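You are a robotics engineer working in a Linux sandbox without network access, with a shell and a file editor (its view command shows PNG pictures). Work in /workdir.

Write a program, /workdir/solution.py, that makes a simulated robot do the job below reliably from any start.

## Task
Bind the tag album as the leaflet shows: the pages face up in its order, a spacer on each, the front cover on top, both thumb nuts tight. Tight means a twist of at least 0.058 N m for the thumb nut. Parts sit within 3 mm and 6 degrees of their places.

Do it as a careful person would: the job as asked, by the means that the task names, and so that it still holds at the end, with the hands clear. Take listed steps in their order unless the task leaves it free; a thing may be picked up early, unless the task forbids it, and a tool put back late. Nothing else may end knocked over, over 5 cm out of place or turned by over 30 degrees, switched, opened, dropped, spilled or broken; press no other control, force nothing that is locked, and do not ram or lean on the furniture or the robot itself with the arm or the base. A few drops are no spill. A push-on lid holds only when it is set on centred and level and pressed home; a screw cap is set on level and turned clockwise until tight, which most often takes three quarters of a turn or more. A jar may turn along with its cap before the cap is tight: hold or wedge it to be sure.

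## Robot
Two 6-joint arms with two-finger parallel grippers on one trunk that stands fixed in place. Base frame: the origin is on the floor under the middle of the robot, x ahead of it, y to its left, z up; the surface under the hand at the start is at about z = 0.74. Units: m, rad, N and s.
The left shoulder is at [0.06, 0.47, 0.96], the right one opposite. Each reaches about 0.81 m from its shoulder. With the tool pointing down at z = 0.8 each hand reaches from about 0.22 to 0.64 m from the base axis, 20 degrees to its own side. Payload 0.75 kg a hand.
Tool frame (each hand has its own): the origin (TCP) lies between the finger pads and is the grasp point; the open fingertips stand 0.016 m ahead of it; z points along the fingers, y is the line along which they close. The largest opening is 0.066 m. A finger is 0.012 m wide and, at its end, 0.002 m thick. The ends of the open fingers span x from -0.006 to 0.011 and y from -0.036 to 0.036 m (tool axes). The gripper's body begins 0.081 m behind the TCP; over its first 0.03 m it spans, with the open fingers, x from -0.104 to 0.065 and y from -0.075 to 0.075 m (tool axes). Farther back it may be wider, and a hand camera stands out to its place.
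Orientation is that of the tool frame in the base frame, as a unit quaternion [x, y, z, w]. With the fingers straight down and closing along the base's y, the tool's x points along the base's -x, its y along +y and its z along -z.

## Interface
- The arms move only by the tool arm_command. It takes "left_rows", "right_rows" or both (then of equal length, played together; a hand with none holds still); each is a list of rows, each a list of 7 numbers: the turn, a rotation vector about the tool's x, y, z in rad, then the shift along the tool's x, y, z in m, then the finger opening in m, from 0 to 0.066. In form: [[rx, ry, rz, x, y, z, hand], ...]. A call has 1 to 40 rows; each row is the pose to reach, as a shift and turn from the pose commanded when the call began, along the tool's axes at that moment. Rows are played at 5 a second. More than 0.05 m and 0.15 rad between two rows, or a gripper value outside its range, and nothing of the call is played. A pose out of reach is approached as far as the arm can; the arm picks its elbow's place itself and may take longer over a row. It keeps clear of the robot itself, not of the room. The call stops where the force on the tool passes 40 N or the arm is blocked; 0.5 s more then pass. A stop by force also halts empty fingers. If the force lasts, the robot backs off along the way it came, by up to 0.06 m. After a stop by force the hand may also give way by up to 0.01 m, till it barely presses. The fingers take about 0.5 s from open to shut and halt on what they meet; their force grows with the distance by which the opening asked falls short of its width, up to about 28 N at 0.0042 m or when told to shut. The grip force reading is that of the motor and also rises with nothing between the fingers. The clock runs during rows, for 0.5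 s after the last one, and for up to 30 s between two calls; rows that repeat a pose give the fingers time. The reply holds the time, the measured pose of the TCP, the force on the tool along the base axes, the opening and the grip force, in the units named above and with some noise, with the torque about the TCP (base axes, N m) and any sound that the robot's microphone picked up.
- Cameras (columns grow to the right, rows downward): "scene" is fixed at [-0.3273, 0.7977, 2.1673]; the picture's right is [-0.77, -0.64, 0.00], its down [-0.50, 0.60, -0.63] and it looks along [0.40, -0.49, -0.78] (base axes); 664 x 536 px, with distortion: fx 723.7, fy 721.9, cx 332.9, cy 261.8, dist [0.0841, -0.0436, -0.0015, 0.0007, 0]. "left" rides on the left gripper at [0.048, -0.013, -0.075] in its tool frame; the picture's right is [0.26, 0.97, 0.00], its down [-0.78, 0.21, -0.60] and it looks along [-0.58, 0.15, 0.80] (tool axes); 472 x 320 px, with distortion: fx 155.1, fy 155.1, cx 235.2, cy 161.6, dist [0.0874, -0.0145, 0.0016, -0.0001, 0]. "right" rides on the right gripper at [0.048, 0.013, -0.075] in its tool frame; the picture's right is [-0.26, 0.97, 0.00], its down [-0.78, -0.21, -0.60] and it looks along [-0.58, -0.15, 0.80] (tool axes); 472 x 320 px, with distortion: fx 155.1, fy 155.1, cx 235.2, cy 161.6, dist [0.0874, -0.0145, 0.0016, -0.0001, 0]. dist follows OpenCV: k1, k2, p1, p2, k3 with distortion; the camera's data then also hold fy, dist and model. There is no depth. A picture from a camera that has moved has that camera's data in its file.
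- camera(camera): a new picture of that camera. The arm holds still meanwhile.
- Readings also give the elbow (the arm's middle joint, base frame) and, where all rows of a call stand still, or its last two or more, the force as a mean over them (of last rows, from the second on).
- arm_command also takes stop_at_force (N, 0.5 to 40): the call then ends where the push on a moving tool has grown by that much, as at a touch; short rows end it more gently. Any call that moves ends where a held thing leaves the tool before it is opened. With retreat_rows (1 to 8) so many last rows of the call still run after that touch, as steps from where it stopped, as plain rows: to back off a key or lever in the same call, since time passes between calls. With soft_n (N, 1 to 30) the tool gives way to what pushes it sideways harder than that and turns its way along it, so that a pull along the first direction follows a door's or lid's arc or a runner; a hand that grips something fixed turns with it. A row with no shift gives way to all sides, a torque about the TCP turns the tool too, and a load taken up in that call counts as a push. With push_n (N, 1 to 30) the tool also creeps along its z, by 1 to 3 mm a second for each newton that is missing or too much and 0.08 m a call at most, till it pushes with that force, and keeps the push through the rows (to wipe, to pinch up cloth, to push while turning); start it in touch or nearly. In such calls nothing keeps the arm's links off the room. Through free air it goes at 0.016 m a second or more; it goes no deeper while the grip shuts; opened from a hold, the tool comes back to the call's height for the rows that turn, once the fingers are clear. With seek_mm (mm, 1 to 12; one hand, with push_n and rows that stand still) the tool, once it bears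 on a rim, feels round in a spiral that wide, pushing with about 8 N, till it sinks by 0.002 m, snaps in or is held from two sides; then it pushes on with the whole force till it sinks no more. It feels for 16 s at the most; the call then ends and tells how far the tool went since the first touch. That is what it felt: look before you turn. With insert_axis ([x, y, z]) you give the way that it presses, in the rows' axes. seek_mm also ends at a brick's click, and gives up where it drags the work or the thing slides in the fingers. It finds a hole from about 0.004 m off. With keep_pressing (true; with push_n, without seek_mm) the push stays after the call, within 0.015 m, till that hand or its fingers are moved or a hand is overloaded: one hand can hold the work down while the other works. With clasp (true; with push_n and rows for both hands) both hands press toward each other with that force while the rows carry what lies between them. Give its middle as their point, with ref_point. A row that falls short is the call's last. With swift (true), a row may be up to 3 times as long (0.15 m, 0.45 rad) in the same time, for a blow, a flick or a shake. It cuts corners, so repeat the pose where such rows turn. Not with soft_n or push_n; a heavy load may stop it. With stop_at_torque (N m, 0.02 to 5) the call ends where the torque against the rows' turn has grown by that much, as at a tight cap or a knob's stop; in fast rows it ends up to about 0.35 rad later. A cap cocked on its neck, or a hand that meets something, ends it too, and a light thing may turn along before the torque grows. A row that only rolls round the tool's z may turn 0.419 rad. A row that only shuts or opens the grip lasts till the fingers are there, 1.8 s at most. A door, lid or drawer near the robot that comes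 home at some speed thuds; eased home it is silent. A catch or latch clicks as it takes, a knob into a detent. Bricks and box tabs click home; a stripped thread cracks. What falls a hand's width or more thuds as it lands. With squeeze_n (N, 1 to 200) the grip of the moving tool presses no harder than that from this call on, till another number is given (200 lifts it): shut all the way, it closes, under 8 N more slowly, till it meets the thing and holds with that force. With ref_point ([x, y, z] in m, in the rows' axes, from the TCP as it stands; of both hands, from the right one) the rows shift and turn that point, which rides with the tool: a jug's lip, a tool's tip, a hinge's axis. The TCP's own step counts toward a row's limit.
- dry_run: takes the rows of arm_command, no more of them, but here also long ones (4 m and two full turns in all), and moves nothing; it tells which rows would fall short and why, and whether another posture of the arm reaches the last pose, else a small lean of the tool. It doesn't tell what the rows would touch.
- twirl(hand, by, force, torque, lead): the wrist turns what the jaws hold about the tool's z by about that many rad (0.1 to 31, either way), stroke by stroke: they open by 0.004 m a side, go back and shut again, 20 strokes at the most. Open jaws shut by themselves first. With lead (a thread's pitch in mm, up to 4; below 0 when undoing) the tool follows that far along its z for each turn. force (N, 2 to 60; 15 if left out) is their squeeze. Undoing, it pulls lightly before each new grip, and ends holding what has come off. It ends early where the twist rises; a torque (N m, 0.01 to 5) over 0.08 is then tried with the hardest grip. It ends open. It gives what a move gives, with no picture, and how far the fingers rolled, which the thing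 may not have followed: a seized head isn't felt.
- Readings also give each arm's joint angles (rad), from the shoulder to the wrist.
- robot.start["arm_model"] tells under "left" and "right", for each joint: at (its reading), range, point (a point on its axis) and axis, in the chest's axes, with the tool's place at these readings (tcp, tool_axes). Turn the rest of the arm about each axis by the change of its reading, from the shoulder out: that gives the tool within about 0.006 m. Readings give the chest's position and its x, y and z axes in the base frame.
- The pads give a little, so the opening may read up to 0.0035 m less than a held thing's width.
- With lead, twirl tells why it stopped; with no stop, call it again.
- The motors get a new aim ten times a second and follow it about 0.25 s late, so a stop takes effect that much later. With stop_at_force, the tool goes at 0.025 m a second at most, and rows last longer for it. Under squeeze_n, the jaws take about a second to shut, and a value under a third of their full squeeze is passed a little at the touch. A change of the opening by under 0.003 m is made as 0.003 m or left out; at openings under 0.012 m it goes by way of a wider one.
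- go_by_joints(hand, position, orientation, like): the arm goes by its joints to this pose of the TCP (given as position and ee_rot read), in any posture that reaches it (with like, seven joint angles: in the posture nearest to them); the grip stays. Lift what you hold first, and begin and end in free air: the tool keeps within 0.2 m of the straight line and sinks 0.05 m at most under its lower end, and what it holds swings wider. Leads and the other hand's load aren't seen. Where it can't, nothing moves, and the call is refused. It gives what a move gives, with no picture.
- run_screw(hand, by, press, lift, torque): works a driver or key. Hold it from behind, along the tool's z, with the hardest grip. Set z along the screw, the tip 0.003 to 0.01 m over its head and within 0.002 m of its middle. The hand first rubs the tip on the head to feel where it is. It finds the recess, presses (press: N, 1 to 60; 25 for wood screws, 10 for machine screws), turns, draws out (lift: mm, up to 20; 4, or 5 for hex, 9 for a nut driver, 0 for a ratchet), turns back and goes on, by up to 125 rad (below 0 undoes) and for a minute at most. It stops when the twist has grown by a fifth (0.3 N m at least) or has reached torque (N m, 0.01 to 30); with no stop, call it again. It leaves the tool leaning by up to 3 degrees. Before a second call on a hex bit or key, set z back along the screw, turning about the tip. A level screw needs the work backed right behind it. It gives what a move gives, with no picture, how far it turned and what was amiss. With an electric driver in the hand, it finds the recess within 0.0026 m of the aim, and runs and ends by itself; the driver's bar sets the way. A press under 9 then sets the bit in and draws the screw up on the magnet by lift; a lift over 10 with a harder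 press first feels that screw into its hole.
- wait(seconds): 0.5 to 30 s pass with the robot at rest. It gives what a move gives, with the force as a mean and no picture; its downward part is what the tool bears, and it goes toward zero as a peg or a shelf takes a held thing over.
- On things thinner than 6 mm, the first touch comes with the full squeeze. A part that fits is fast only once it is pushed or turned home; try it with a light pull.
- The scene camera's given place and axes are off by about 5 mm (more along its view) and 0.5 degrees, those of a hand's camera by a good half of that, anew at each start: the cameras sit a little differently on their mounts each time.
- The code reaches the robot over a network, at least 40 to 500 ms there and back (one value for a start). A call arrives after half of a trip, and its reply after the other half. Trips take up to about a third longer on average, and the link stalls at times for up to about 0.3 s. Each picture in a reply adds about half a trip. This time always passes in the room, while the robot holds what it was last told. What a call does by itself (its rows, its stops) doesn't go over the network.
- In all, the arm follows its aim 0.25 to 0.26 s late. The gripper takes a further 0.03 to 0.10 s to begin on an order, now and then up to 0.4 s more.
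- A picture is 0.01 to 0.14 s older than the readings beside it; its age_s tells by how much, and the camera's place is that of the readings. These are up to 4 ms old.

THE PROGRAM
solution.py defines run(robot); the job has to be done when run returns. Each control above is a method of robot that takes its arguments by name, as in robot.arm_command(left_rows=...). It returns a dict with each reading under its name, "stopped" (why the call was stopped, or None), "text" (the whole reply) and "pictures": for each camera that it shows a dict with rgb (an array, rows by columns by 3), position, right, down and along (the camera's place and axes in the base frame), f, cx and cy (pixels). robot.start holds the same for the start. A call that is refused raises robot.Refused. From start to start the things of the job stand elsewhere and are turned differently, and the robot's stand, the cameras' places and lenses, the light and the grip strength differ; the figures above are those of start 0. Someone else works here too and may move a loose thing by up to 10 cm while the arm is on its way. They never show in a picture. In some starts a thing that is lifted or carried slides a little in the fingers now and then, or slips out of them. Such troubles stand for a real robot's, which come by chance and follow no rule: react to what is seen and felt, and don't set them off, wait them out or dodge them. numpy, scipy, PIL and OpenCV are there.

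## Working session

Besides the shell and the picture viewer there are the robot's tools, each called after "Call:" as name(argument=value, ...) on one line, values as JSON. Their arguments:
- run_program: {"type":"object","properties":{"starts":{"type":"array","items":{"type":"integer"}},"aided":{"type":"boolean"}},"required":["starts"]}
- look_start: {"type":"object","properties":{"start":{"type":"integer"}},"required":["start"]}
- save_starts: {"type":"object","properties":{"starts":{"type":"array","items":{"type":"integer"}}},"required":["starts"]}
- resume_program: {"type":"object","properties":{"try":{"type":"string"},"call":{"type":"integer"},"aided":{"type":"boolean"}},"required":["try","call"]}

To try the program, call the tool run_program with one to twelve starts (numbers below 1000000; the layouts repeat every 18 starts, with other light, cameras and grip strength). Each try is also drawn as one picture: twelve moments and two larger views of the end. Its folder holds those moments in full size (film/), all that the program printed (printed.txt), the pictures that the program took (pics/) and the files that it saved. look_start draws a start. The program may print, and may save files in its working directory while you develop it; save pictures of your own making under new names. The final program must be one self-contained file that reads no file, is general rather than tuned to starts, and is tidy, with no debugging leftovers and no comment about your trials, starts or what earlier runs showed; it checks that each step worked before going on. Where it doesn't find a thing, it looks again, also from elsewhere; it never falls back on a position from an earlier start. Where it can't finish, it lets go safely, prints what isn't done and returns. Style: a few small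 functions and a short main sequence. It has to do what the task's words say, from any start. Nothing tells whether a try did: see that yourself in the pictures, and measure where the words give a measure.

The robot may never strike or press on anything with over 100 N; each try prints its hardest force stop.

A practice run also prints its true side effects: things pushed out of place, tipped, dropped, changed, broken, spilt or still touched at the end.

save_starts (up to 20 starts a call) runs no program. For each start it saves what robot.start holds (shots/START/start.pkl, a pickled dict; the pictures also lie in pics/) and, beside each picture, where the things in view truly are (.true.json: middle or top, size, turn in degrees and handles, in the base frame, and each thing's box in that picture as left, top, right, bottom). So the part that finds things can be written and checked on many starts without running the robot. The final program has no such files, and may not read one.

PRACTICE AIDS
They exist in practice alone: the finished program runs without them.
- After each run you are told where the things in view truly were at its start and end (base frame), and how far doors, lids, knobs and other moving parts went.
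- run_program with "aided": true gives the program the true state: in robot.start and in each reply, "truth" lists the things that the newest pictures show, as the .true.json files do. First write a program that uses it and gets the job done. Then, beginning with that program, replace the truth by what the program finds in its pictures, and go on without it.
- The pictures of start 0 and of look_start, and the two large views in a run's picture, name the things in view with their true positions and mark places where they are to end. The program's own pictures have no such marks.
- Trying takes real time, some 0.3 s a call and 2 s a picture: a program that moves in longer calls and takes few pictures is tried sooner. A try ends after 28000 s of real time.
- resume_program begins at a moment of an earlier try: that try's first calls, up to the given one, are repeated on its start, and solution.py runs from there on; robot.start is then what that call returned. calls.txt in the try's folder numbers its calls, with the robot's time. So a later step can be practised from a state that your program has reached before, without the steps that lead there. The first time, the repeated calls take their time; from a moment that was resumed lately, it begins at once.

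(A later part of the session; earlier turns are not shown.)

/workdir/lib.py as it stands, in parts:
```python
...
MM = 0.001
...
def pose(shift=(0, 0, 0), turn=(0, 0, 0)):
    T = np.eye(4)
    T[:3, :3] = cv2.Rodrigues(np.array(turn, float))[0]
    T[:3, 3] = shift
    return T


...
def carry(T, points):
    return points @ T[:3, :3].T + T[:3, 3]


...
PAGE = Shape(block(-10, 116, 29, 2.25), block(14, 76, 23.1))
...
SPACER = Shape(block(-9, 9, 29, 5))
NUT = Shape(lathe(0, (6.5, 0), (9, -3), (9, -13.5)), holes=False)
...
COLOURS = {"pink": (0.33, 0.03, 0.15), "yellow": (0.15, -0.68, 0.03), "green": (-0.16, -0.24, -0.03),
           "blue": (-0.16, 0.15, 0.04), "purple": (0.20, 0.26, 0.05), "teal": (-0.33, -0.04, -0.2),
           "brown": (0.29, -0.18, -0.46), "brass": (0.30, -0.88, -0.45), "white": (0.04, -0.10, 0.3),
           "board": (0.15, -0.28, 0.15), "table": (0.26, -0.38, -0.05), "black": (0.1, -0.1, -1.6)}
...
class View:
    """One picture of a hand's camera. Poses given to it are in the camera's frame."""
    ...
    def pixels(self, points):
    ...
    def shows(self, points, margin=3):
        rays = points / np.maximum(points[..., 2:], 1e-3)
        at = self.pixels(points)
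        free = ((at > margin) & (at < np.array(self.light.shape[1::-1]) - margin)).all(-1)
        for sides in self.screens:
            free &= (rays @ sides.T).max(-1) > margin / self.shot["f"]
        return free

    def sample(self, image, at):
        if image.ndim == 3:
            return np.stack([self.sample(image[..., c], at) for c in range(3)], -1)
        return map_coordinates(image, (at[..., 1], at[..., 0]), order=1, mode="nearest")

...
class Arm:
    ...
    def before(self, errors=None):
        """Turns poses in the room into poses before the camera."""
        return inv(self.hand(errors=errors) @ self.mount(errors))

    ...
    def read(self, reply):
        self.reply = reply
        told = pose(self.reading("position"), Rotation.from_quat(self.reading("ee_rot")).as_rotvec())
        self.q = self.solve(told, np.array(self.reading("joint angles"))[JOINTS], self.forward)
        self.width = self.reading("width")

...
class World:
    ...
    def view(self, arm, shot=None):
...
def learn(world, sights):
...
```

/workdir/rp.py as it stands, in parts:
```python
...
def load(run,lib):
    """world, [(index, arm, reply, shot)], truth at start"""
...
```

Call:
run_program(starts=[700,701,702,703,704,705,706,707,708,709], aided=false)

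```text
start 700: the program ran to its end; ended at 2639 s after 1538 calls; force stops 0; side effects: none; picture: runs/062_start700/film.png
truly, at the start (base frame, m): back cover middle [0.504, 0.061, 0.767], turned 65.0 degrees; album page middle [0.574, 0.337, 0.76], turned -87.0 degrees; spine spacer middle [0.381, 0.196, 0.758], turned -87.0 degrees; album page middle [0.388, -0.274, 0.76], turned -93.0 degrees; spine spacer middle [0.481, 0.202, 0.758], turned -87.0 degrees; album page middle [0.374, 0.326, 0.76], turned -87.0 degrees; spine spacer middle [0.581, 0.208, 0.758], turned -87.0 degrees; album page middle [0.488, -0.279, 0.76], turned -93.0 degrees; spine spacer middle [0.395, -0.144, 0.758], turned -93.0 degrees; album page middle [0.474, 0.332, 0.76], turned -87.0 degrees; spine spacer middle [0.495, -0.15, 0.758], turned -93.0 degrees; front cover middle [0.588, -0.284, 0.757], turned -93.0 degrees; thumb nut middle [0.559, -0.147, 0.755], turned -122.0 degrees; thumb nut middle [0.602, -0.167, 0.755], turned -33.0 degrees; page board middle [0.476, 0.297, 0.748], turned -87.0 degrees; cover board middle [0.49, -0.244, 0.748], turned -93.0 degrees
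truly, at the end (base frame, m): album page middle [0.372, 0.04, 0.761], turned 65.0 degrees; album page middle [0.373, 0.04, 0.769], turned 65.0 degrees; album page middle [0.373, 0.04, 0.776], turned 65.0 degrees; front cover middle [0.374, 0.04, 0.781], turned 64.0 degrees; thumb nut middle [0.364, -0.02, 0.79], turned 60.0 degrees; thumb nut middle [0.334, -0.005, 0.79], turned -54.0 degrees; page board middle [0.476, 0.297, 0.748], turned -87.0 degrees; cover board middle [0.49, -0.244, 0.748], turned -93.0 degrees; tea towel middle [0.676, 0.567, 0.761], its own corners [[0.557, 0.638, 0.747], [0.557, 0.482, 0.759], [0.793, 0.496, 0.747], [0.793, 0.637, 0.747]], 32% lying open; linen tray middle [0.675, 0.565, 0.76], turned -90.0 degrees

start 701: the program ran to its end; ended at 2521 s after 1561 calls; force stops 0; side effects: none; picture: runs/062_start701/film.png
truly, at the start (base frame, m): back cover middle [0.444, 0.0, 0.767], turned 96.0 degrees; album page middle [0.511, 0.362, 0.76], turned -77.0 degrees; spine spacer middle [0.347, 0.189, 0.758], turned -77.0 degrees; album page middle [0.34, -0.281, 0.76], turned -85.0 degrees; spine spacer middle [0.444, 0.212, 0.758], turned -77.0 degrees; album page middle [0.317, 0.316, 0.76], turned -77.0 degrees; spine spacer middle [0.541, 0.236, 0.758], turned -77.0 degrees; album page middle [0.439, -0.272, 0.76], turned -85.0 degrees; spine spacer middle [0.328, -0.152, 0.758], turned -85.0 degrees; album page middle [0.414, 0.339, 0.76], turned -77.0 degrees; spine spacer middle [0.428, -0.143, 0.758], turned -85.0 degrees; front cover middle [0.539, -0.263, 0.757], turned -85.0 degrees; thumb nut middle [0.503, -0.141, 0.755], turned 95.0 degrees; thumb nut middle [0.545, -0.156, 0.755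], turned 1.0 degrees; page board middle [0.422, 0.305, 0.748], turned -77.0 degrees; cover board middle [0.436, -0.238, 0.748], turned -85.0 degrees
truly, at the end (base frame, m): back cover middle [0.323, 0.031, 0.767], turned 96.0 degrees; album page middle [0.322, 0.032, 0.746], turned 96.0 degrees; album page middle [0.322, 0.03, 0.754], turned 97.0 degrees; album page middle [0.322, 0.031, 0.761], turned 97.0 degrees; album page middle [0.321, 0.031, 0.769], turned 98.0 degrees; album page middle [0.322, 0.031, 0.776], turned 97.0 degrees; front cover middle [0.321, 0.031, 0.781], turned 96.0 degrees; thumb nut middle [0.312, -0.027, 0.79], turned -78.0 degrees; thumb nut middle [0.345, -0.024, 0.79], turned 53.0 degrees; page board middle [0.422, 0.305, 0.748], turned -77.0 degrees; cover board middle [0.436, -0.238, 0.748], turned -85.0 degrees; tea towel middle [0.626, 0.567, 0.761], its own corners [[0.507, 0.638, 0.747], [0.507, 0.482, 0.759], [0.743, 0.496, 0.747], [0.743, 0.637, 0.747]], 32% lying open; linen tray middle [0.625, 0.565, 0.76], turned -90.0 degrees

start 702: the program ran to its end; ended at 2054 s after 1534 calls; force stops 0; side effects: none; picture: runs/062_start702/film.png
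truly, at the start (base frame, m): back cover middle [0.538, 0.015, 0.767], turned -88.0 degrees; album page middle [0.561, 0.307, 0.76], turned -87.0 degrees; spine spacer middle [0.369, 0.165, 0.758], turned -87.0 degrees; album page middle [0.375, -0.33, 0.76], turned -90.0 degrees; spine spacer middle [0.469, 0.171, 0.758], turned -87.0 degrees; album page middle [0.362, 0.295, 0.76], turned -87.0 degrees; spine spacer middle [0.569, 0.177, 0.758], turned -87.0 degrees; album page middle [0.475, -0.33, 0.76], turned -90.0 degrees; spine spacer middle [0.375, -0.2, 0.758], turned -90.0 degrees; album page middle [0.462, 0.301, 0.76], turned -87.0 degrees; spine spacer middle [0.475, -0.2, 0.758], turned -90.0 degrees; front cover middle [0.575, -0.33, 0.757], turned -90.0 degrees; thumb nut middle [0.55, -0.205, 0.755], turned 90.0 degrees; thumb nut middle [0.602, -0.205, 0.755], turned 90.0 degrees; cover board middle [0.475, -0.295, 0.748], turned -90.0 degrees; page board middle [0.464, 0.266, 0.748], turned -87.0 degrees
truly, at the end (base frame, m): back cover middle [0.361, 0.037, 0.767], turned 69.0 degrees; album page middle [0.361, 0.037, 0.746], turned 69.0 degrees; album page middle [0.359, 0.038, 0.754], turned 70.0 degrees; album page middle [0.359, 0.038, 0.761], turned 70.0 degrees; album page middle [0.359, 0.038, 0.769], turned 70.0 degrees; album page middle [0.36, 0.038, 0.776], turned 69.0 degrees; front cover middle [0.361, 0.038, 0.782], turned 68.0 degrees; thumb nut middle [0.356, -0.022, 0.79], turned 42.0 degrees; thumb nut middle [0.324, -0.01, 0.79], turned 110.0 degrees; cover board middle [0.475, -0.295, 0.748], turned -90.0 degrees; page board middle [0.464, 0.266, 0.748], turned -87.0 degrees; tea towel middle [0.676, 0.517, 0.761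], its own corners [[0.557, 0.588, 0.747], [0.557, 0.432, 0.759], [0.793, 0.446, 0.747], [0.793, 0.587, 0.747]], 32% lying open; linen tray middle [0.675, 0.515, 0.76], turned -90.0 degrees

start 703: the program ran to its end; ended at 2040 s after 1526 calls; force stops 0; side effects: none; picture: runs/062_start703/film.png
truly, at the start (base frame, m): back cover middle [0.42, 0.038, 0.767], turned -112.0 degrees; album page middle [0.514, 0.354, 0.76], turned -73.0 degrees; spine spacer middle [0.36, 0.172, 0.758], turned -73.0 degrees; album page middle [0.335, -0.282, 0.76], turned -88.0 degrees; spine spacer middle [0.456, 0.201, 0.758], turned -73.0 degrees; album page middle [0.322, 0.297, 0.76], turned -73.0 degrees; spine spacer middle [0.551, 0.23, 0.758], turned -73.0 degrees; album page middle [0.435, -0.279, 0.76], turned -88.0 degrees; spine spacer middle [0.331, -0.152, 0.758], turned -88.0 degrees; album page middle [0.418, 0.326, 0.76], turned -73.0 degrees; spine spacer middle [0.431, -0.149, 0.758], turned -88.0 degrees; front cover middle [0.535, -0.276, 0.757], turned -88.0 degrees; thumb nut middle [0.499, -0.145, 0.755], turned -128.0 degrees; thumb nut middle [0.545, -0.132, 0.755], turned -131.0 degrees; page board middle [0.428, 0.292, 0.748], turned -73.0 degrees; cover board middle [0.434, -0.244, 0.748], turned -88.0 degrees
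truly, at the end (base frame, m): back cover middle [0.295, 0.039, 0.767], turned 85.0 degrees; album page middle [0.297, 0.038, 0.746], turned 85.0 degrees; album page middle [0.295, 0.038, 0.754], turned 85.0 degrees; album page middle [0.295, 0.038, 0.761], turned 85.0 degrees; album page middle [0.295, 0.039, 0.769], turned 85.0 degrees; album page middle [0.296, 0.039, 0.776], turned 84.0 degrees; front cover middle [0.295, 0.039, 0.782], turned 85.0 degrees; thumb nut middle [0.274, -0.017, 0.79], turned -66.0 degrees; thumb nut middle [0.308, -0.02, 0.79], turned -68.0 degrees; page board middle [0.428, 0.292, 0.748], turned -73.0 degrees; cover board middle [0.434, -0.244, 0.748], turned -88.0 degrees; tea towel middle [0.626, 0.567, 0.761], its own corners [[0.507, 0.638, 0.747], [0.507, 0.482, 0.759], [0.743, 0.496, 0.747], [0.743, 0.637, 0.747]], 32% lying open; linen tray middle [0.625, 0.565, 0.76], turned -90.0 degrees

start 704: the program ran to its end; ended at 2348 s after 1491 calls; force stops 0; side effects: none; picture: runs/062_start704/film.png
truly, at the start (base frame, m): back cover middle [0.443, 0.029, 0.767], turned -83.0 degrees; album page middle [0.545, 0.314, 0.76], turned -103.0 degrees; spine spacer middle [0.32, 0.233, 0.758], turned -103.0 degrees; album page middle [0.325, -0.28, 0.76], turned -90.0 degrees; spine spacer middle [0.418, 0.21, 0.758], turned -103.0 degrees; album page middle [0.35, 0.36, 0.76], turned -103.0 degrees; spine spacer middle [0.515, 0.187, 0.758], turned -103.0 degrees; album page middle [0.425, -0.28, 0.76], turned -90.0 degrees; spine spacer middle [0.325, -0.15, 0.758], turned -90.0 degrees; album page middle [0.447, 0.337, 0.76], turned -103.0 degrees; spine spacer middle [0.425, -0.15, 0.758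], turned -90.0 degrees; front cover middle [0.525, -0.28, 0.757], turned -90.0 degrees; thumb nut middle [0.517, -0.141, 0.755], turned -164.0 degrees; thumb nut middle [0.552, -0.155, 0.755], turned 90.0 degrees; page board middle [0.439, 0.303, 0.748], turned -103.0 degrees; cover board middle [0.425, -0.245, 0.748], turned -90.0 degrees
truly, at the end (base frame, m): front cover middle [0.307, 0.049, 0.782], turned 71.0 degrees; thumb nut middle [0.273, -0.001, 0.79], turned -139.0 degrees; thumb nut middle [0.306, -0.012, 0.79], turned -3.0 degrees; page board middle [0.439, 0.303, 0.748], turned -103.0 degrees; cover board middle [0.425, -0.245, 0.748], turned -90.0 degrees; tea towel middle [0.626, 0.567, 0.761], its own corners [[0.507, 0.638, 0.747], [0.507, 0.482, 0.759], [0.743, 0.496, 0.747], [0.743, 0.637, 0.747]], 32% lying open; linen tray middle [0.625, 0.565, 0.76], turned -90.0 degrees

start 705: the program ran to its end; ended at 2310 s after 1597 calls; force stops 0; side effects: none; picture: runs/062_start705/film.png
truly, at the start (base frame, m): back cover middle [0.43, 0.043, 0.767], turned -86.0 degrees; album page middle [0.511, 0.348, 0.76], turned -87.0 degrees; spine spacer middle [0.319, 0.207, 0.758], turned -87.0 degrees; album page middle [0.325, -0.28, 0.76], turned -90.0 degrees; spine spacer middle [0.419, 0.212, 0.758], turned -87.0 degrees; album page middle [0.312, 0.337, 0.76], turned -87.0 degrees; spine spacer middle [0.519, 0.218, 0.758], turned -87.0 degrees; album page middle [0.425, -0.28, 0.76], turned -90.0 degrees; spine spacer middle [0.325, -0.15, 0.758], turned -90.0 degrees; album page middle [0.412, 0.342, 0.76], turned -87.0 degrees; spine spacer middle [0.425, -0.15, 0.758], turned -90.0 degrees; front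 cover middle [0.525, -0.28, 0.757], turned -90.0 degrees; thumb nut middle [0.5, -0.155, 0.755], turned 90.0 degrees; thumb nut middle [0.551, -0.17, 0.755], turned -83.0 degrees; page board middle [0.414, 0.307, 0.748], turned -87.0 degrees; cover board middle [0.425, -0.245, 0.748], turned -90.0 degrees
truly, at the end (base frame, m): back cover middle [0.305, 0.048, 0.767], turned 87.0 degrees; album page middle [0.305, 0.049, 0.746], turned 87.0 degrees; album page middle [0.304, 0.048, 0.754], turned 88.0 degrees; album page middle [0.303, 0.048, 0.761], turned 88.0 degrees; album page middle [0.304, 0.048, 0.769], turned 87.0 degrees; album page middle [0.305, 0.048, 0.776], turned 87.0 degrees; front cover middle [0.304, 0.048, 0.781], turned 87.0 degrees; thumb nut middle [0.285, -0.007, 0.79], turned -81.0 degrees; thumb nut middle [0.318, -0.01, 0.79], turned -119.0 degrees; page board middle [0.413, 0.307, 0.748], turned -87.0 degrees; cover board middle [0.425, -0.245, 0.748], turned -90.0 degrees; tea towel middle [0.626, 0.567, 0.761], its own corners [[0.507, 0.638, 0.747], [0.507, 0.482, 0.759], [0.743, 0.496, 0.747], [0.743, 0.637, 0.747]], 32% lying open; linen tray middle [0.625, 0.565, 0.76], turned -90.0 degrees

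start 706: the program ran to its end; ended at 2529 s after 1565 calls; force stops 0; side effects: none; picture: runs/062_start706/film.png
truly, at the start (base frame, m): back cover middle [0.362, -0.002, 0.767], turned -89.0 degrees; album page middle [0.49, 0.298, 0.76], turned -90.0 degrees; spine spacer middle [0.29, 0.168, 0.758], turned -90.0 degrees; album page middle [0.298, -0.337, 0.76], turned -86.0 degrees; spine spacer middle [0.39, 0.168, 0.758], turned -90.0 degrees; album page middle [0.29, 0.298, 0.76], turned -90.0 degrees; spine spacer middle [0.49, 0.168, 0.758], turned -90.0 degrees; album page middle [0.398, -0.33, 0.76], turned -86.0 degrees; spine spacer middle [0.289, -0.208, 0.758], turned -86.0 degrees; album page middle [0.39, 0.298, 0.76], turned -90.0 degrees; spine spacer middle [0.388, -0.2, 0.758], turned -86.0 degrees; front cover middle [0.498, -0.322, 0.757], turned -86.0 degrees; thumb nut middle [0.479, -0.187, 0.755], turned -111.0 degrees; thumb nut middle [0.515, -0.196, 0.755], turned 94.0 degrees; cover board middle [0.395, -0.295, 0.748], turned -86.0 degrees; page board middle [0.39, 0.263, 0.748], turned -90.0 degrees
truly, at the end (base frame, m): back cover middle [0.302, 0.053, 0.767], turned 67.0 degrees; album page middle [0.3, 0.053, 0.746], turned 67.0 degrees; spine spacer middle [0.279, 0.0, 0.755], turned -112.0 degrees; album page middle [0.3, 0.053, 0.754], turned 69.0 degrees; spine spacer middle [0.279, 0.001, 0.763], turned -112.0 degrees; album page middle [0.3, 0.053, 0.761], turned 68.0 degrees; spine spacer middle [0.279, 0.001, 0.77], turned -112.0 degrees; album page middle [0.3, 0.054, 0.769], turned 69.0 degrees; spine spacer middle [0.279, 0.001, 0.778], turned 68.0 degrees; album page middle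 [0.301, 0.053, 0.776], turned 67.0 degrees; spine spacer middle [0.28, 0.0, 0.748], turned 68.0 degrees; front cover middle [0.3, 0.054, 0.781], turned 68.0 degrees; thumb nut middle [0.295, -0.006, 0.79], turned -113.0 degrees; thumb nut middle [0.264, 0.007, 0.79], turned -97.0 degrees; cover board middle [0.395, -0.295, 0.748], turned -86.0 degrees; page board middle [0.392, 0.271, 0.748], turned -91.0 degrees

start 707: the program ran to its end; ended at 266 s after 94 calls; force stops 0; side effects: none; picture: runs/062_start707/film.png
truly, at the start (base frame, m): back cover middle [0.51, -0.022, 0.767], turned 19.0 degrees; album page middle [0.61, 0.304, 0.76], turned -91.0 degrees; spine spacer middle [0.407, 0.178, 0.758], turned -91.0 degrees; album page middle [0.375, -0.33, 0.76], turned -90.0 degrees; spine spacer middle [0.507, 0.176, 0.758], turned -91.0 degrees; album page middle [0.41, 0.308, 0.76], turned -91.0 degrees; spine spacer middle [0.607, 0.174, 0.758], turned -91.0 degrees; album page middle [0.475, -0.33, 0.76], turned -90.0 degrees; spine spacer middle [0.375, -0.2, 0.758], turned -90.0 degrees; album page middle [0.51, 0.306, 0.76], turned -91.0 degrees; spine spacer middle [0.475, -0.2, 0.758], turned -90.0 degrees; front cover middle [0.575, -0.33, 0.757], turned -90.0 degrees; thumb nut middle [0.55, -0.205, 0.755], turned 90.0 degrees; thumb nut middle [0.602, -0.205, 0.755], turned 90.0 degrees; cover board middle [0.475, -0.295, 0.748], turned -90.0 degrees; page board middle [0.509, 0.271, 0.748], turned -91.0 degrees
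truly, at the end (base frame, m): back cover middle [0.37, 0.035, 0.767], turned 86.0 degrees; album page middle [0.61, 0.304, 0.76], turned -91.0 degrees; spine spacer middle [0.407, 0.178, 0.758], turned -91.0 degrees; album page middle [0.375, -0.33, 0.76], turned -90.0 degrees; spine spacer middle [0.507, 0.176, 0.758], turned -91.0 degrees; album page middle [0.41, 0.308, 0.76], turned -91.0 degrees; spine spacer middle [0.607, 0.174, 0.758], turned -91.0 degrees; album page middle [0.475, -0.33, 0.76], turned -90.0 degrees; spine spacer middle [0.375, -0.2, 0.758], turned -90.0 degrees; album page middle [0.51, 0.306, 0.76], turned -91.0 degrees; spine spacer middle [0.475, -0.2, 0.758], turned -90.0 degrees; front cover middle [0.575, -0.33, 0.757], turned -90.0 degrees; thumb nut middle [0.55, -0.205, 0.755], turned 90.0 degrees; thumb nut middle [0.602, -0.205, 0.755], turned 90.0 degrees; cover board middle [0.475, -0.295, 0.748], turned -90.0 degrees; page board middle [0.509, 0.271, 0.748], turned -91.0 degrees
Stopped: the pink page is nowhere to be seen. Not done: pink page, spacer, yellow page, spacer, green page, spacer, blue page, spacer, purple page, spacer, front cover, tightening the thumb nuts.

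start 708: the program ran to its end; ended at 2625 s after 1813 calls; force stops 0; side effects: none; picture: runs/062_start708/film.png
truly, at the start (base frame, m): back cover middle [0.512, -0.055, 0.767], turned -58.0 degrees; album page middle [0.6, 0.259, 0.76], turned -86.0 degrees; spine spacer middle [0.409, 0.116, 0.758], turned -86.0 degrees; album page middle [0.375, -0.377, 0.76], turned -89.0 degrees; spine spacer middle [0.509, 0.123, 0.758], turned -86.0 degrees; album page middle [0.4, 0.245, 0.76], turned -86.0 degrees; spine spacer middle [0.608, 0.129, 0.758], turned -86.0 degrees; album page middle [0.475, -0.376, 0.76], turned -89.0 degrees; spine spacer middle [0.373, -0.247, 0.758], turned -89.0 degrees; album page middle [0.5, 0.252, 0.76], turned -86.0 degrees; spine spacer middle [0.473, -0.246, 0.758], turned -89.0 degrees; front cover middle [0.575, -0.375, 0.757], turned -89.0 degrees; thumb nut middle [0.548, -0.251, 0.755], turned 91.0 degrees; thumb nut middle [0.607, -0.27, 0.755], turned -147.0 degrees; page board middle [0.502, 0.217, 0.748], turned -86.0 degrees; cover board middle [0.474, -0.341, 0.748], turned -89.0 degrees
truly, at the end (base frame, m): back cover middle [0.398, 0.009, 0.767], turned 76.0 degrees; album page middle [0.397, 0.009, 0.746], turned 76.0 degrees; spine spacer middle [0.383, -0.045, 0.748], turned -104.0 degrees; album page middle [0.397, 0.01, 0.754], turned 76.0 degrees; spine spacer middle [0.383, -0.045, 0.763], turned -104.0 degrees; album page middle [0.396, 0.01, 0.761], turned 77.0 degrees; spine spacer middle [0.383, -0.046, 0.77], turned 77.0 degrees; album page middle [0.396, 0.01, 0.769], turned 77.0 degrees; spine spacer middle [0.383, -0.046, 0.777], turned 75.0 degrees; album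 page middle [0.397, 0.009, 0.776], turned 76.0 degrees; spine spacer middle [0.383, -0.046, 0.755], turned 77.0 degrees; front cover middle [0.398, 0.01, 0.781], turned 75.0 degrees; thumb nut middle [0.4, -0.05, 0.79], turned 14.0 degrees; thumb nut middle [0.367, -0.042, 0.79], turned 55.0 degrees; cover board middle [0.474, -0.341, 0.748], turned -89.0 degrees; page board middle [0.506, 0.232, 0.748], turned -88.0 degrees

start 709: the program ran to its end; ended at 2840 s after 1734 calls; force stops 0; side effects: none; picture: runs/062_start709/film.png
truly, at the start (base frame, m): back cover middle [0.452, 0.043, 0.767], turned -121.0 degrees; album page middle [0.531, 0.348, 0.76], turned -78.0 degrees; spine spacer middle [0.361, 0.18, 0.758], turned -78.0 degrees; album page middle [0.326, -0.269, 0.76], turned -93.0 degrees; spine spacer middle [0.459, 0.2, 0.758], turned -78.0 degrees; album page middle [0.335, 0.307, 0.76], turned -78.0 degrees; spine spacer middle [0.557, 0.22, 0.758], turned -78.0 degrees; album page middle [0.426, -0.274, 0.76], turned -93.0 degrees; spine spacer middle [0.332, -0.139, 0.758], turned -93.0 degrees; album page middle [0.433, 0.327, 0.76], turned -78.0 degrees; spine spacer middle [0.432, -0.144, 0.758], turned -93.0 degrees; front cover middle [0.526, -0.278, 0.757], turned -93.0 degrees; thumb nut middle [0.521, -0.151, 0.755], turned 151.0 degrees; thumb nut middle [0.558, -0.155, 0.755], turned 87.0 degrees; cover board middle [0.427, -0.239, 0.748], turned -93.0 degrees; page board middle [0.44, 0.293, 0.748], turned -78.0 degrees
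truly, at the end (base frame, m): back cover middle [0.287, 0.013, 0.767], turned 99.0 degrees; album page middle [0.285, 0.012, 0.746], turned 100.0 degrees; album page middle [0.286, 0.013, 0.754], turned 100.0 degrees; album page middle [0.286, 0.012, 0.761], turned 100.0 degrees; album page middle [0.285, 0.013, 0.769], turned 100.0 degrees; album page middle [0.287, 0.013, 0.776], turned 98.0 degrees; front cover middle [0.285, 0.013, 0.781], turned 100.0 degrees; thumb nut middle [0.312, -0.041, 0.79], turned 3.0 degrees; thumb nut middle [0.279, -0.046, 0.79], turned 73.0 degrees; page board middle [0.44, 0.293, 0.748], turned -78.0 degrees; cover board middle [0.427, -0.239, 0.748], turned -93.0 degrees; tea towel middle [0.626, 0.567, 0.761], its own corners [[0.507, 0.638, 0.747], [0.507, 0.482, 0.759], [0.743, 0.496, 0.747], [0.743, 0.637, 0.747]], 32% lying open; linen tray middle [0.625, 0.565, 0.76], turned -90.0 degrees; leaflet middle [0.728, 0.105, 0.873], turned -91.0 degrees
```

Call:
save_starts(starts=[700,701,702,703,704,705,706,707,708,709])

```text
shots/700: start.pkl, pics/000_scene.true.json, pics/000_right.true.json, pics/000_left.true.json
shots/701: start.pkl, pics/000_scene.true.json, pics/000_right.true.json, pics/000_left.true.json
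shots/702: start.pkl, pics/000_scene.true.json, pics/000_right.true.json, pics/000_left.true.json
shots/703: start.pkl, pics/000_scene.true.json, pics/000_right.true.json, pics/000_left.true.json
shots/704: start.pkl, pics/000_scene.true.json, pics/000_right.true.json, pics/000_left.true.json
shots/705: start.pkl, pics/000_scene.true.json, pics/000_right.true.json, pics/000_left.true.json
shots/706: start.pkl, pics/000_scene.true.json, pics/000_right.true.json, pics/000_left.true.json
shots/707: start.pkl, pics/000_scene.true.json, pics/000_right.true.json, pics/000_left.true.json
shots/708: start.pkl, pics/000_scene.true.json, pics/000_right.true.json, pics/000_left.true.json
shots/709: start.pkl, pics/000_scene.true.json, pics/000_right.true.json, pics/000_left.true.json
```

```bash
cd /workdir && cmp final.py solution.py && cp final.py final_062.py && python3 - <<'E'
import lib,cv2,numpy as np,glob,os
fs=sorted(glob.glob('runs/062_start707/pics/*_left.png'))
print([os.path.basename(f)[:3] for f in fs])
rows=[]
for pair in ((fs[2],fs[3]),(fs[4],fs[6])):
    row=[]
    for f in pair:
        im=cv2.imread(f)[...,::-1]; v=lib.View(dict(rgb=im))
        row+=[im,np.dstack([v.maps[c]*255 for c in ('pink','white','purple')]).astype(np.uint8)]
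    rows.append(np.hstack(row))
cv2.imwrite('v/a.png',np.vstack(rows)[...,::-1])
E
```

```text
['000', '005', '008', '010', '013', '016', '018', '021', '081', '083', '086', '088', '091', '093', '096']
```

View /workdir/v/a.png

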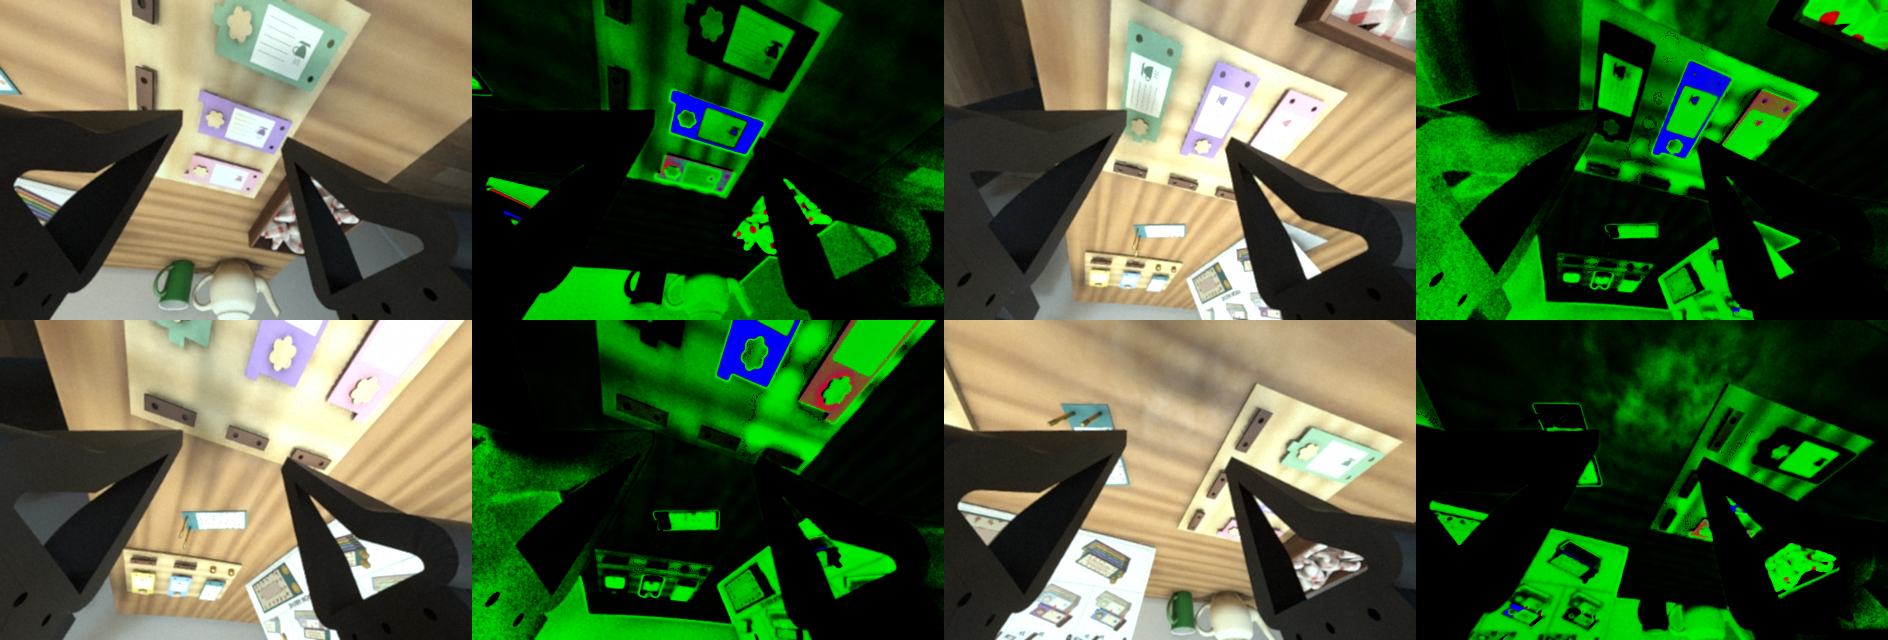

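```bash
cd /workdir && cat > t80.py <<'E'
"""Chroma of the parts' faces per camera, beside the median chroma of that camera's survey pictures."""
import sys,glob,pickle,os,json,numpy as np,cv2,rp,lib
from lib import *
cv2.setNumThreads(1)
out={}
for run in sys.argv[2:]:
    W,S=rp.load(run,lib); S=S[:14]
    if os.path.exists(run+'/snap_survey.pkl'):
        d=pickle.load(open(run+'/snap_survey.pkl','rb'))
        for t,(p,_,_) in zip(W.things,d['things']): t.pose=p
        for a,x in zip(W.arms,d['arms']): a.errors[:]=x['errors']
    else:
        learn(W,[s[1:] for s in S])
        p=W.things[1]
        if p.pose is None: p.pose=W.things[9].pose@inv(W.things[5].pose)@W.things[9].pose
    for arm in W.arms:
        rec={'wood':[]}
        for i,a,reply,shot in S:
            if a is not arm: continue
            a.read(reply); v=W.view(a,shot); rgb=cv2.GaussianBlur(np.asarray(shot['rgb'],np.float32),(0,0),0.6)
            ok=(rgb.max(-1)<245)&(rgb.mean(-1)>90); L=np.log(rgb[ok]+8)
            rec['wood'].append(np.c_[L[:,0]-L[:,1],L[:,2]-L[:,1]][::5])
            for t in W.things:
                if t.pose is None or t.shape is NUT: continue
                pts={PAGE:[(x,y,0) for x in (-4,0,4,8) for y in (-7,0,7)],SPACER:[(x,y,0) for x in (-3,3) for y in (-7,0,7)]}.get(t.shape,[(x,y,0) for x in (-4,0,4,8) for y in (-5,0,5)])
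                P=carry(a.before()@t.pose,np.array(pts)*MM)
                if v.shows(P,6).all() and P[:,2].max()<0.27: rec.setdefault(t.colour,[]).append(np.median(v.sample(rgb,v.pixels(P)),0))
        rec['wood']=np.median(np.concatenate(rec['wood']),0)
        out[run[5:],arm.side]=rec
pickle.dump(out,open(sys.argv[1],'wb'))
E
export OMP_NUM_THREADS=1 OPENBLAS_NUM_THREADS=1; time (python3 t80.py v/c1.pkl runs/046* runs/047* runs/048* runs/058_start60[1-5] runs/062_start70[0-3] & python3 t80.py v/c2.pkl runs/056* runs/057* runs/061* runs/058_start60[79] runs/062_start70[4-9]; wait)
cat > t81.py <<'E'
import pickle,numpy as np,lib
import matplotlib; matplotlib.use('Agg'); import matplotlib.pyplot as plt
D={**pickle.load(open('v/c1.pkl','rb')),**pickle.load(open('v/c2.pkl','rb'))}
wood=np.array([r['wood'] for r in D.values()]); m=np.median(wood,0); print('wood',m,wood.std(0))
fig,ax=plt.subplots(1,2,figsize=(16,8))
for c in ('pink','yellow','green','blue','purple','teal','brown'):
    X,Y,K=[],[],[]
    for key,r in D.items():
        for px in r.get(c,[]):
            L=np.log(px+8); X.append(r['wood']-m); Y.append((L[0]-L[1],L[2]-L[1])); K.append(px.max()<250)
            if c=='pink' and key[0][-3:] in('707','604','602'): print(key,px.round(),np.round(Y[-1],2),X[-1].round(2))
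    X,Y,K=map(np.array,(X,Y,K))
    print(c,K.sum(),len(K),'mean',np.median(Y[K],0).round(2),'sd',Y[K].std(0).round(3),'balanced',np.median((Y-X)[K],0).round(2),(Y-X)[K].std(0).round(3),'slope',[round(np.polyfit(X[K,j],Y[K,j],1)[0],2) for j in (0,1)])
    for a,Z in zip(ax,(Y,Y-X)):
        a.scatter(*Z[K].T,c=c,s=12,edgecolors='k',linewidths=.2); a.scatter(*Z[~K].T,c=c if c!='pink' else 'r',s=14,marker='x')
for a in ax:
    for n,p in lib.COLOURS.items(): a.text(p[0],p[1],'+'+n)
    a.set_xlim(-.6,.6); a.set_ylim(-1,.5); a.grid()
plt.tight_layout(); plt.savefig('v/a.png',dpi=80)
E
python3 t81.py
```

```text
real	4m59.112s
user	8m53.676s
sys	0m6.543s
Traceback (most recent call last):
  File "/workdir/t81.py", line 2, in <module>
    import matplotlib; matplotlib.use('Agg'); import matplotlib.pyplot as plt
    ^^^^^^^^^^^^^^^^^
ModuleNotFoundError: No module named 'matplotlib'
```

View /workdir/v/a.png

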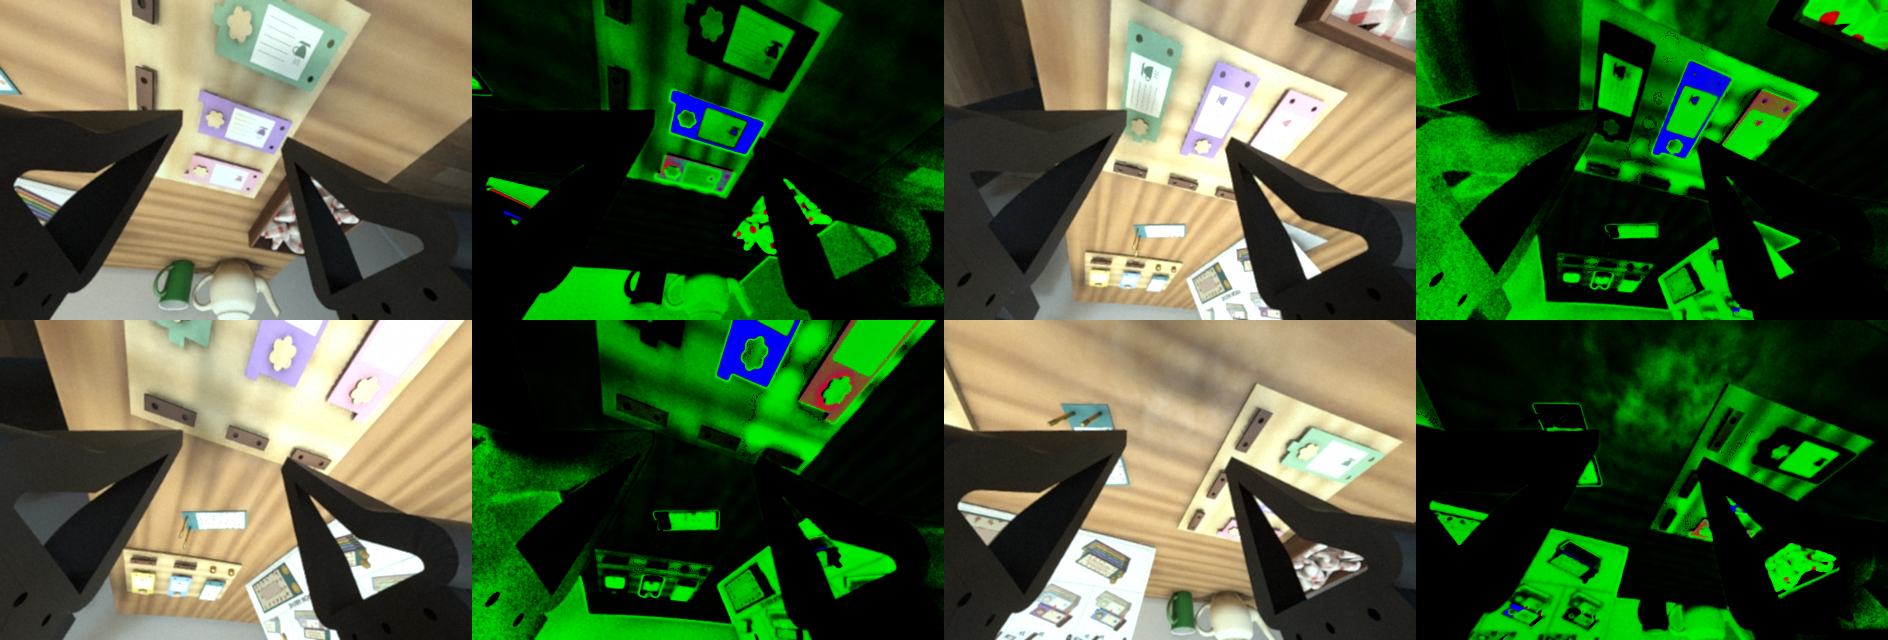

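```bash
cd /workdir && ls && cmp solution.py final_062.py && wc -l solution.py && ls runs | tail -30
```

```text
R.txt
__pycache__
ba.pkl
ba.py
build.py
cases.pkl
col.pkl
ctl.py
dbg.py
dev.py
ds.py
ed.py
ev.sh
ev2.sh
exp1.py
exp2.py
exp3.py
face.pkl
final.py
final_045.py
final_062.py
finds.pkl
fv.py
kin.py
lib.py
lib0.py
lib_n1.py
lib_old.py
main_dev.py
mk.sh
mont.py
nutlooks.pkl
nuts.pkl
pics
plot.py
rp.py
runs
shots
solution.py
src
src_035
src_043
src_048
src_056
src_058
src_062
start0
strokes.pkl
sv.pkl
t1.py
t1.txt
t10.py
t11.py
t12.py
t13.py
t14.py
t15.py
t16.py
t17.py
t18.py
t19.py
t2.py
t20.py
t21.py
t22.py
t23.py
t24.py
t25.py
t26.py
t27.py
t28.py
t29.py
t3.py
t30.py
t31.py
t32.py
t33.py
t34.py
t35.py
t36.py
t37.py
t38.py
t39.py
t4.py
t40.py
t41.py
t42.py
t43.py
t44.py
t45.py
t46.py
t47.py
t48.py
t49.py
t5.py
t50.py
t51.py
t52.py
t53.py
t54.py
t55.py
t56.py
t57.py
t58.py
t59.py
t6.py
t60.py
t61.py
t62.py
t63.py
t64.py
t65.py
t66.py
t67.py
t68.py
t69.py
t7.py
t70.py
t71.py
t72.py
t73.py
t74.py
t75.py
t76.py
t77.py
t78.py
t79.py
t8.py
t80.py
t81.py
t9.py
tv.sh
v
v1.py
vis0.py
1273 solution.py
058_start600
058_start601
058_start602
058_start603
058_start604
058_start605
058_start606
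058_start607
058_start608
058_start609
061_start600
061_start604
061_start606
061_start608
061_start610
061_start611
061_start612
061_start613
061_start614
061_start615
062_start700
062_start701
062_start702
062_start703
062_start704
062_start705
062_start706
062_start707
062_start708
062_start709
```

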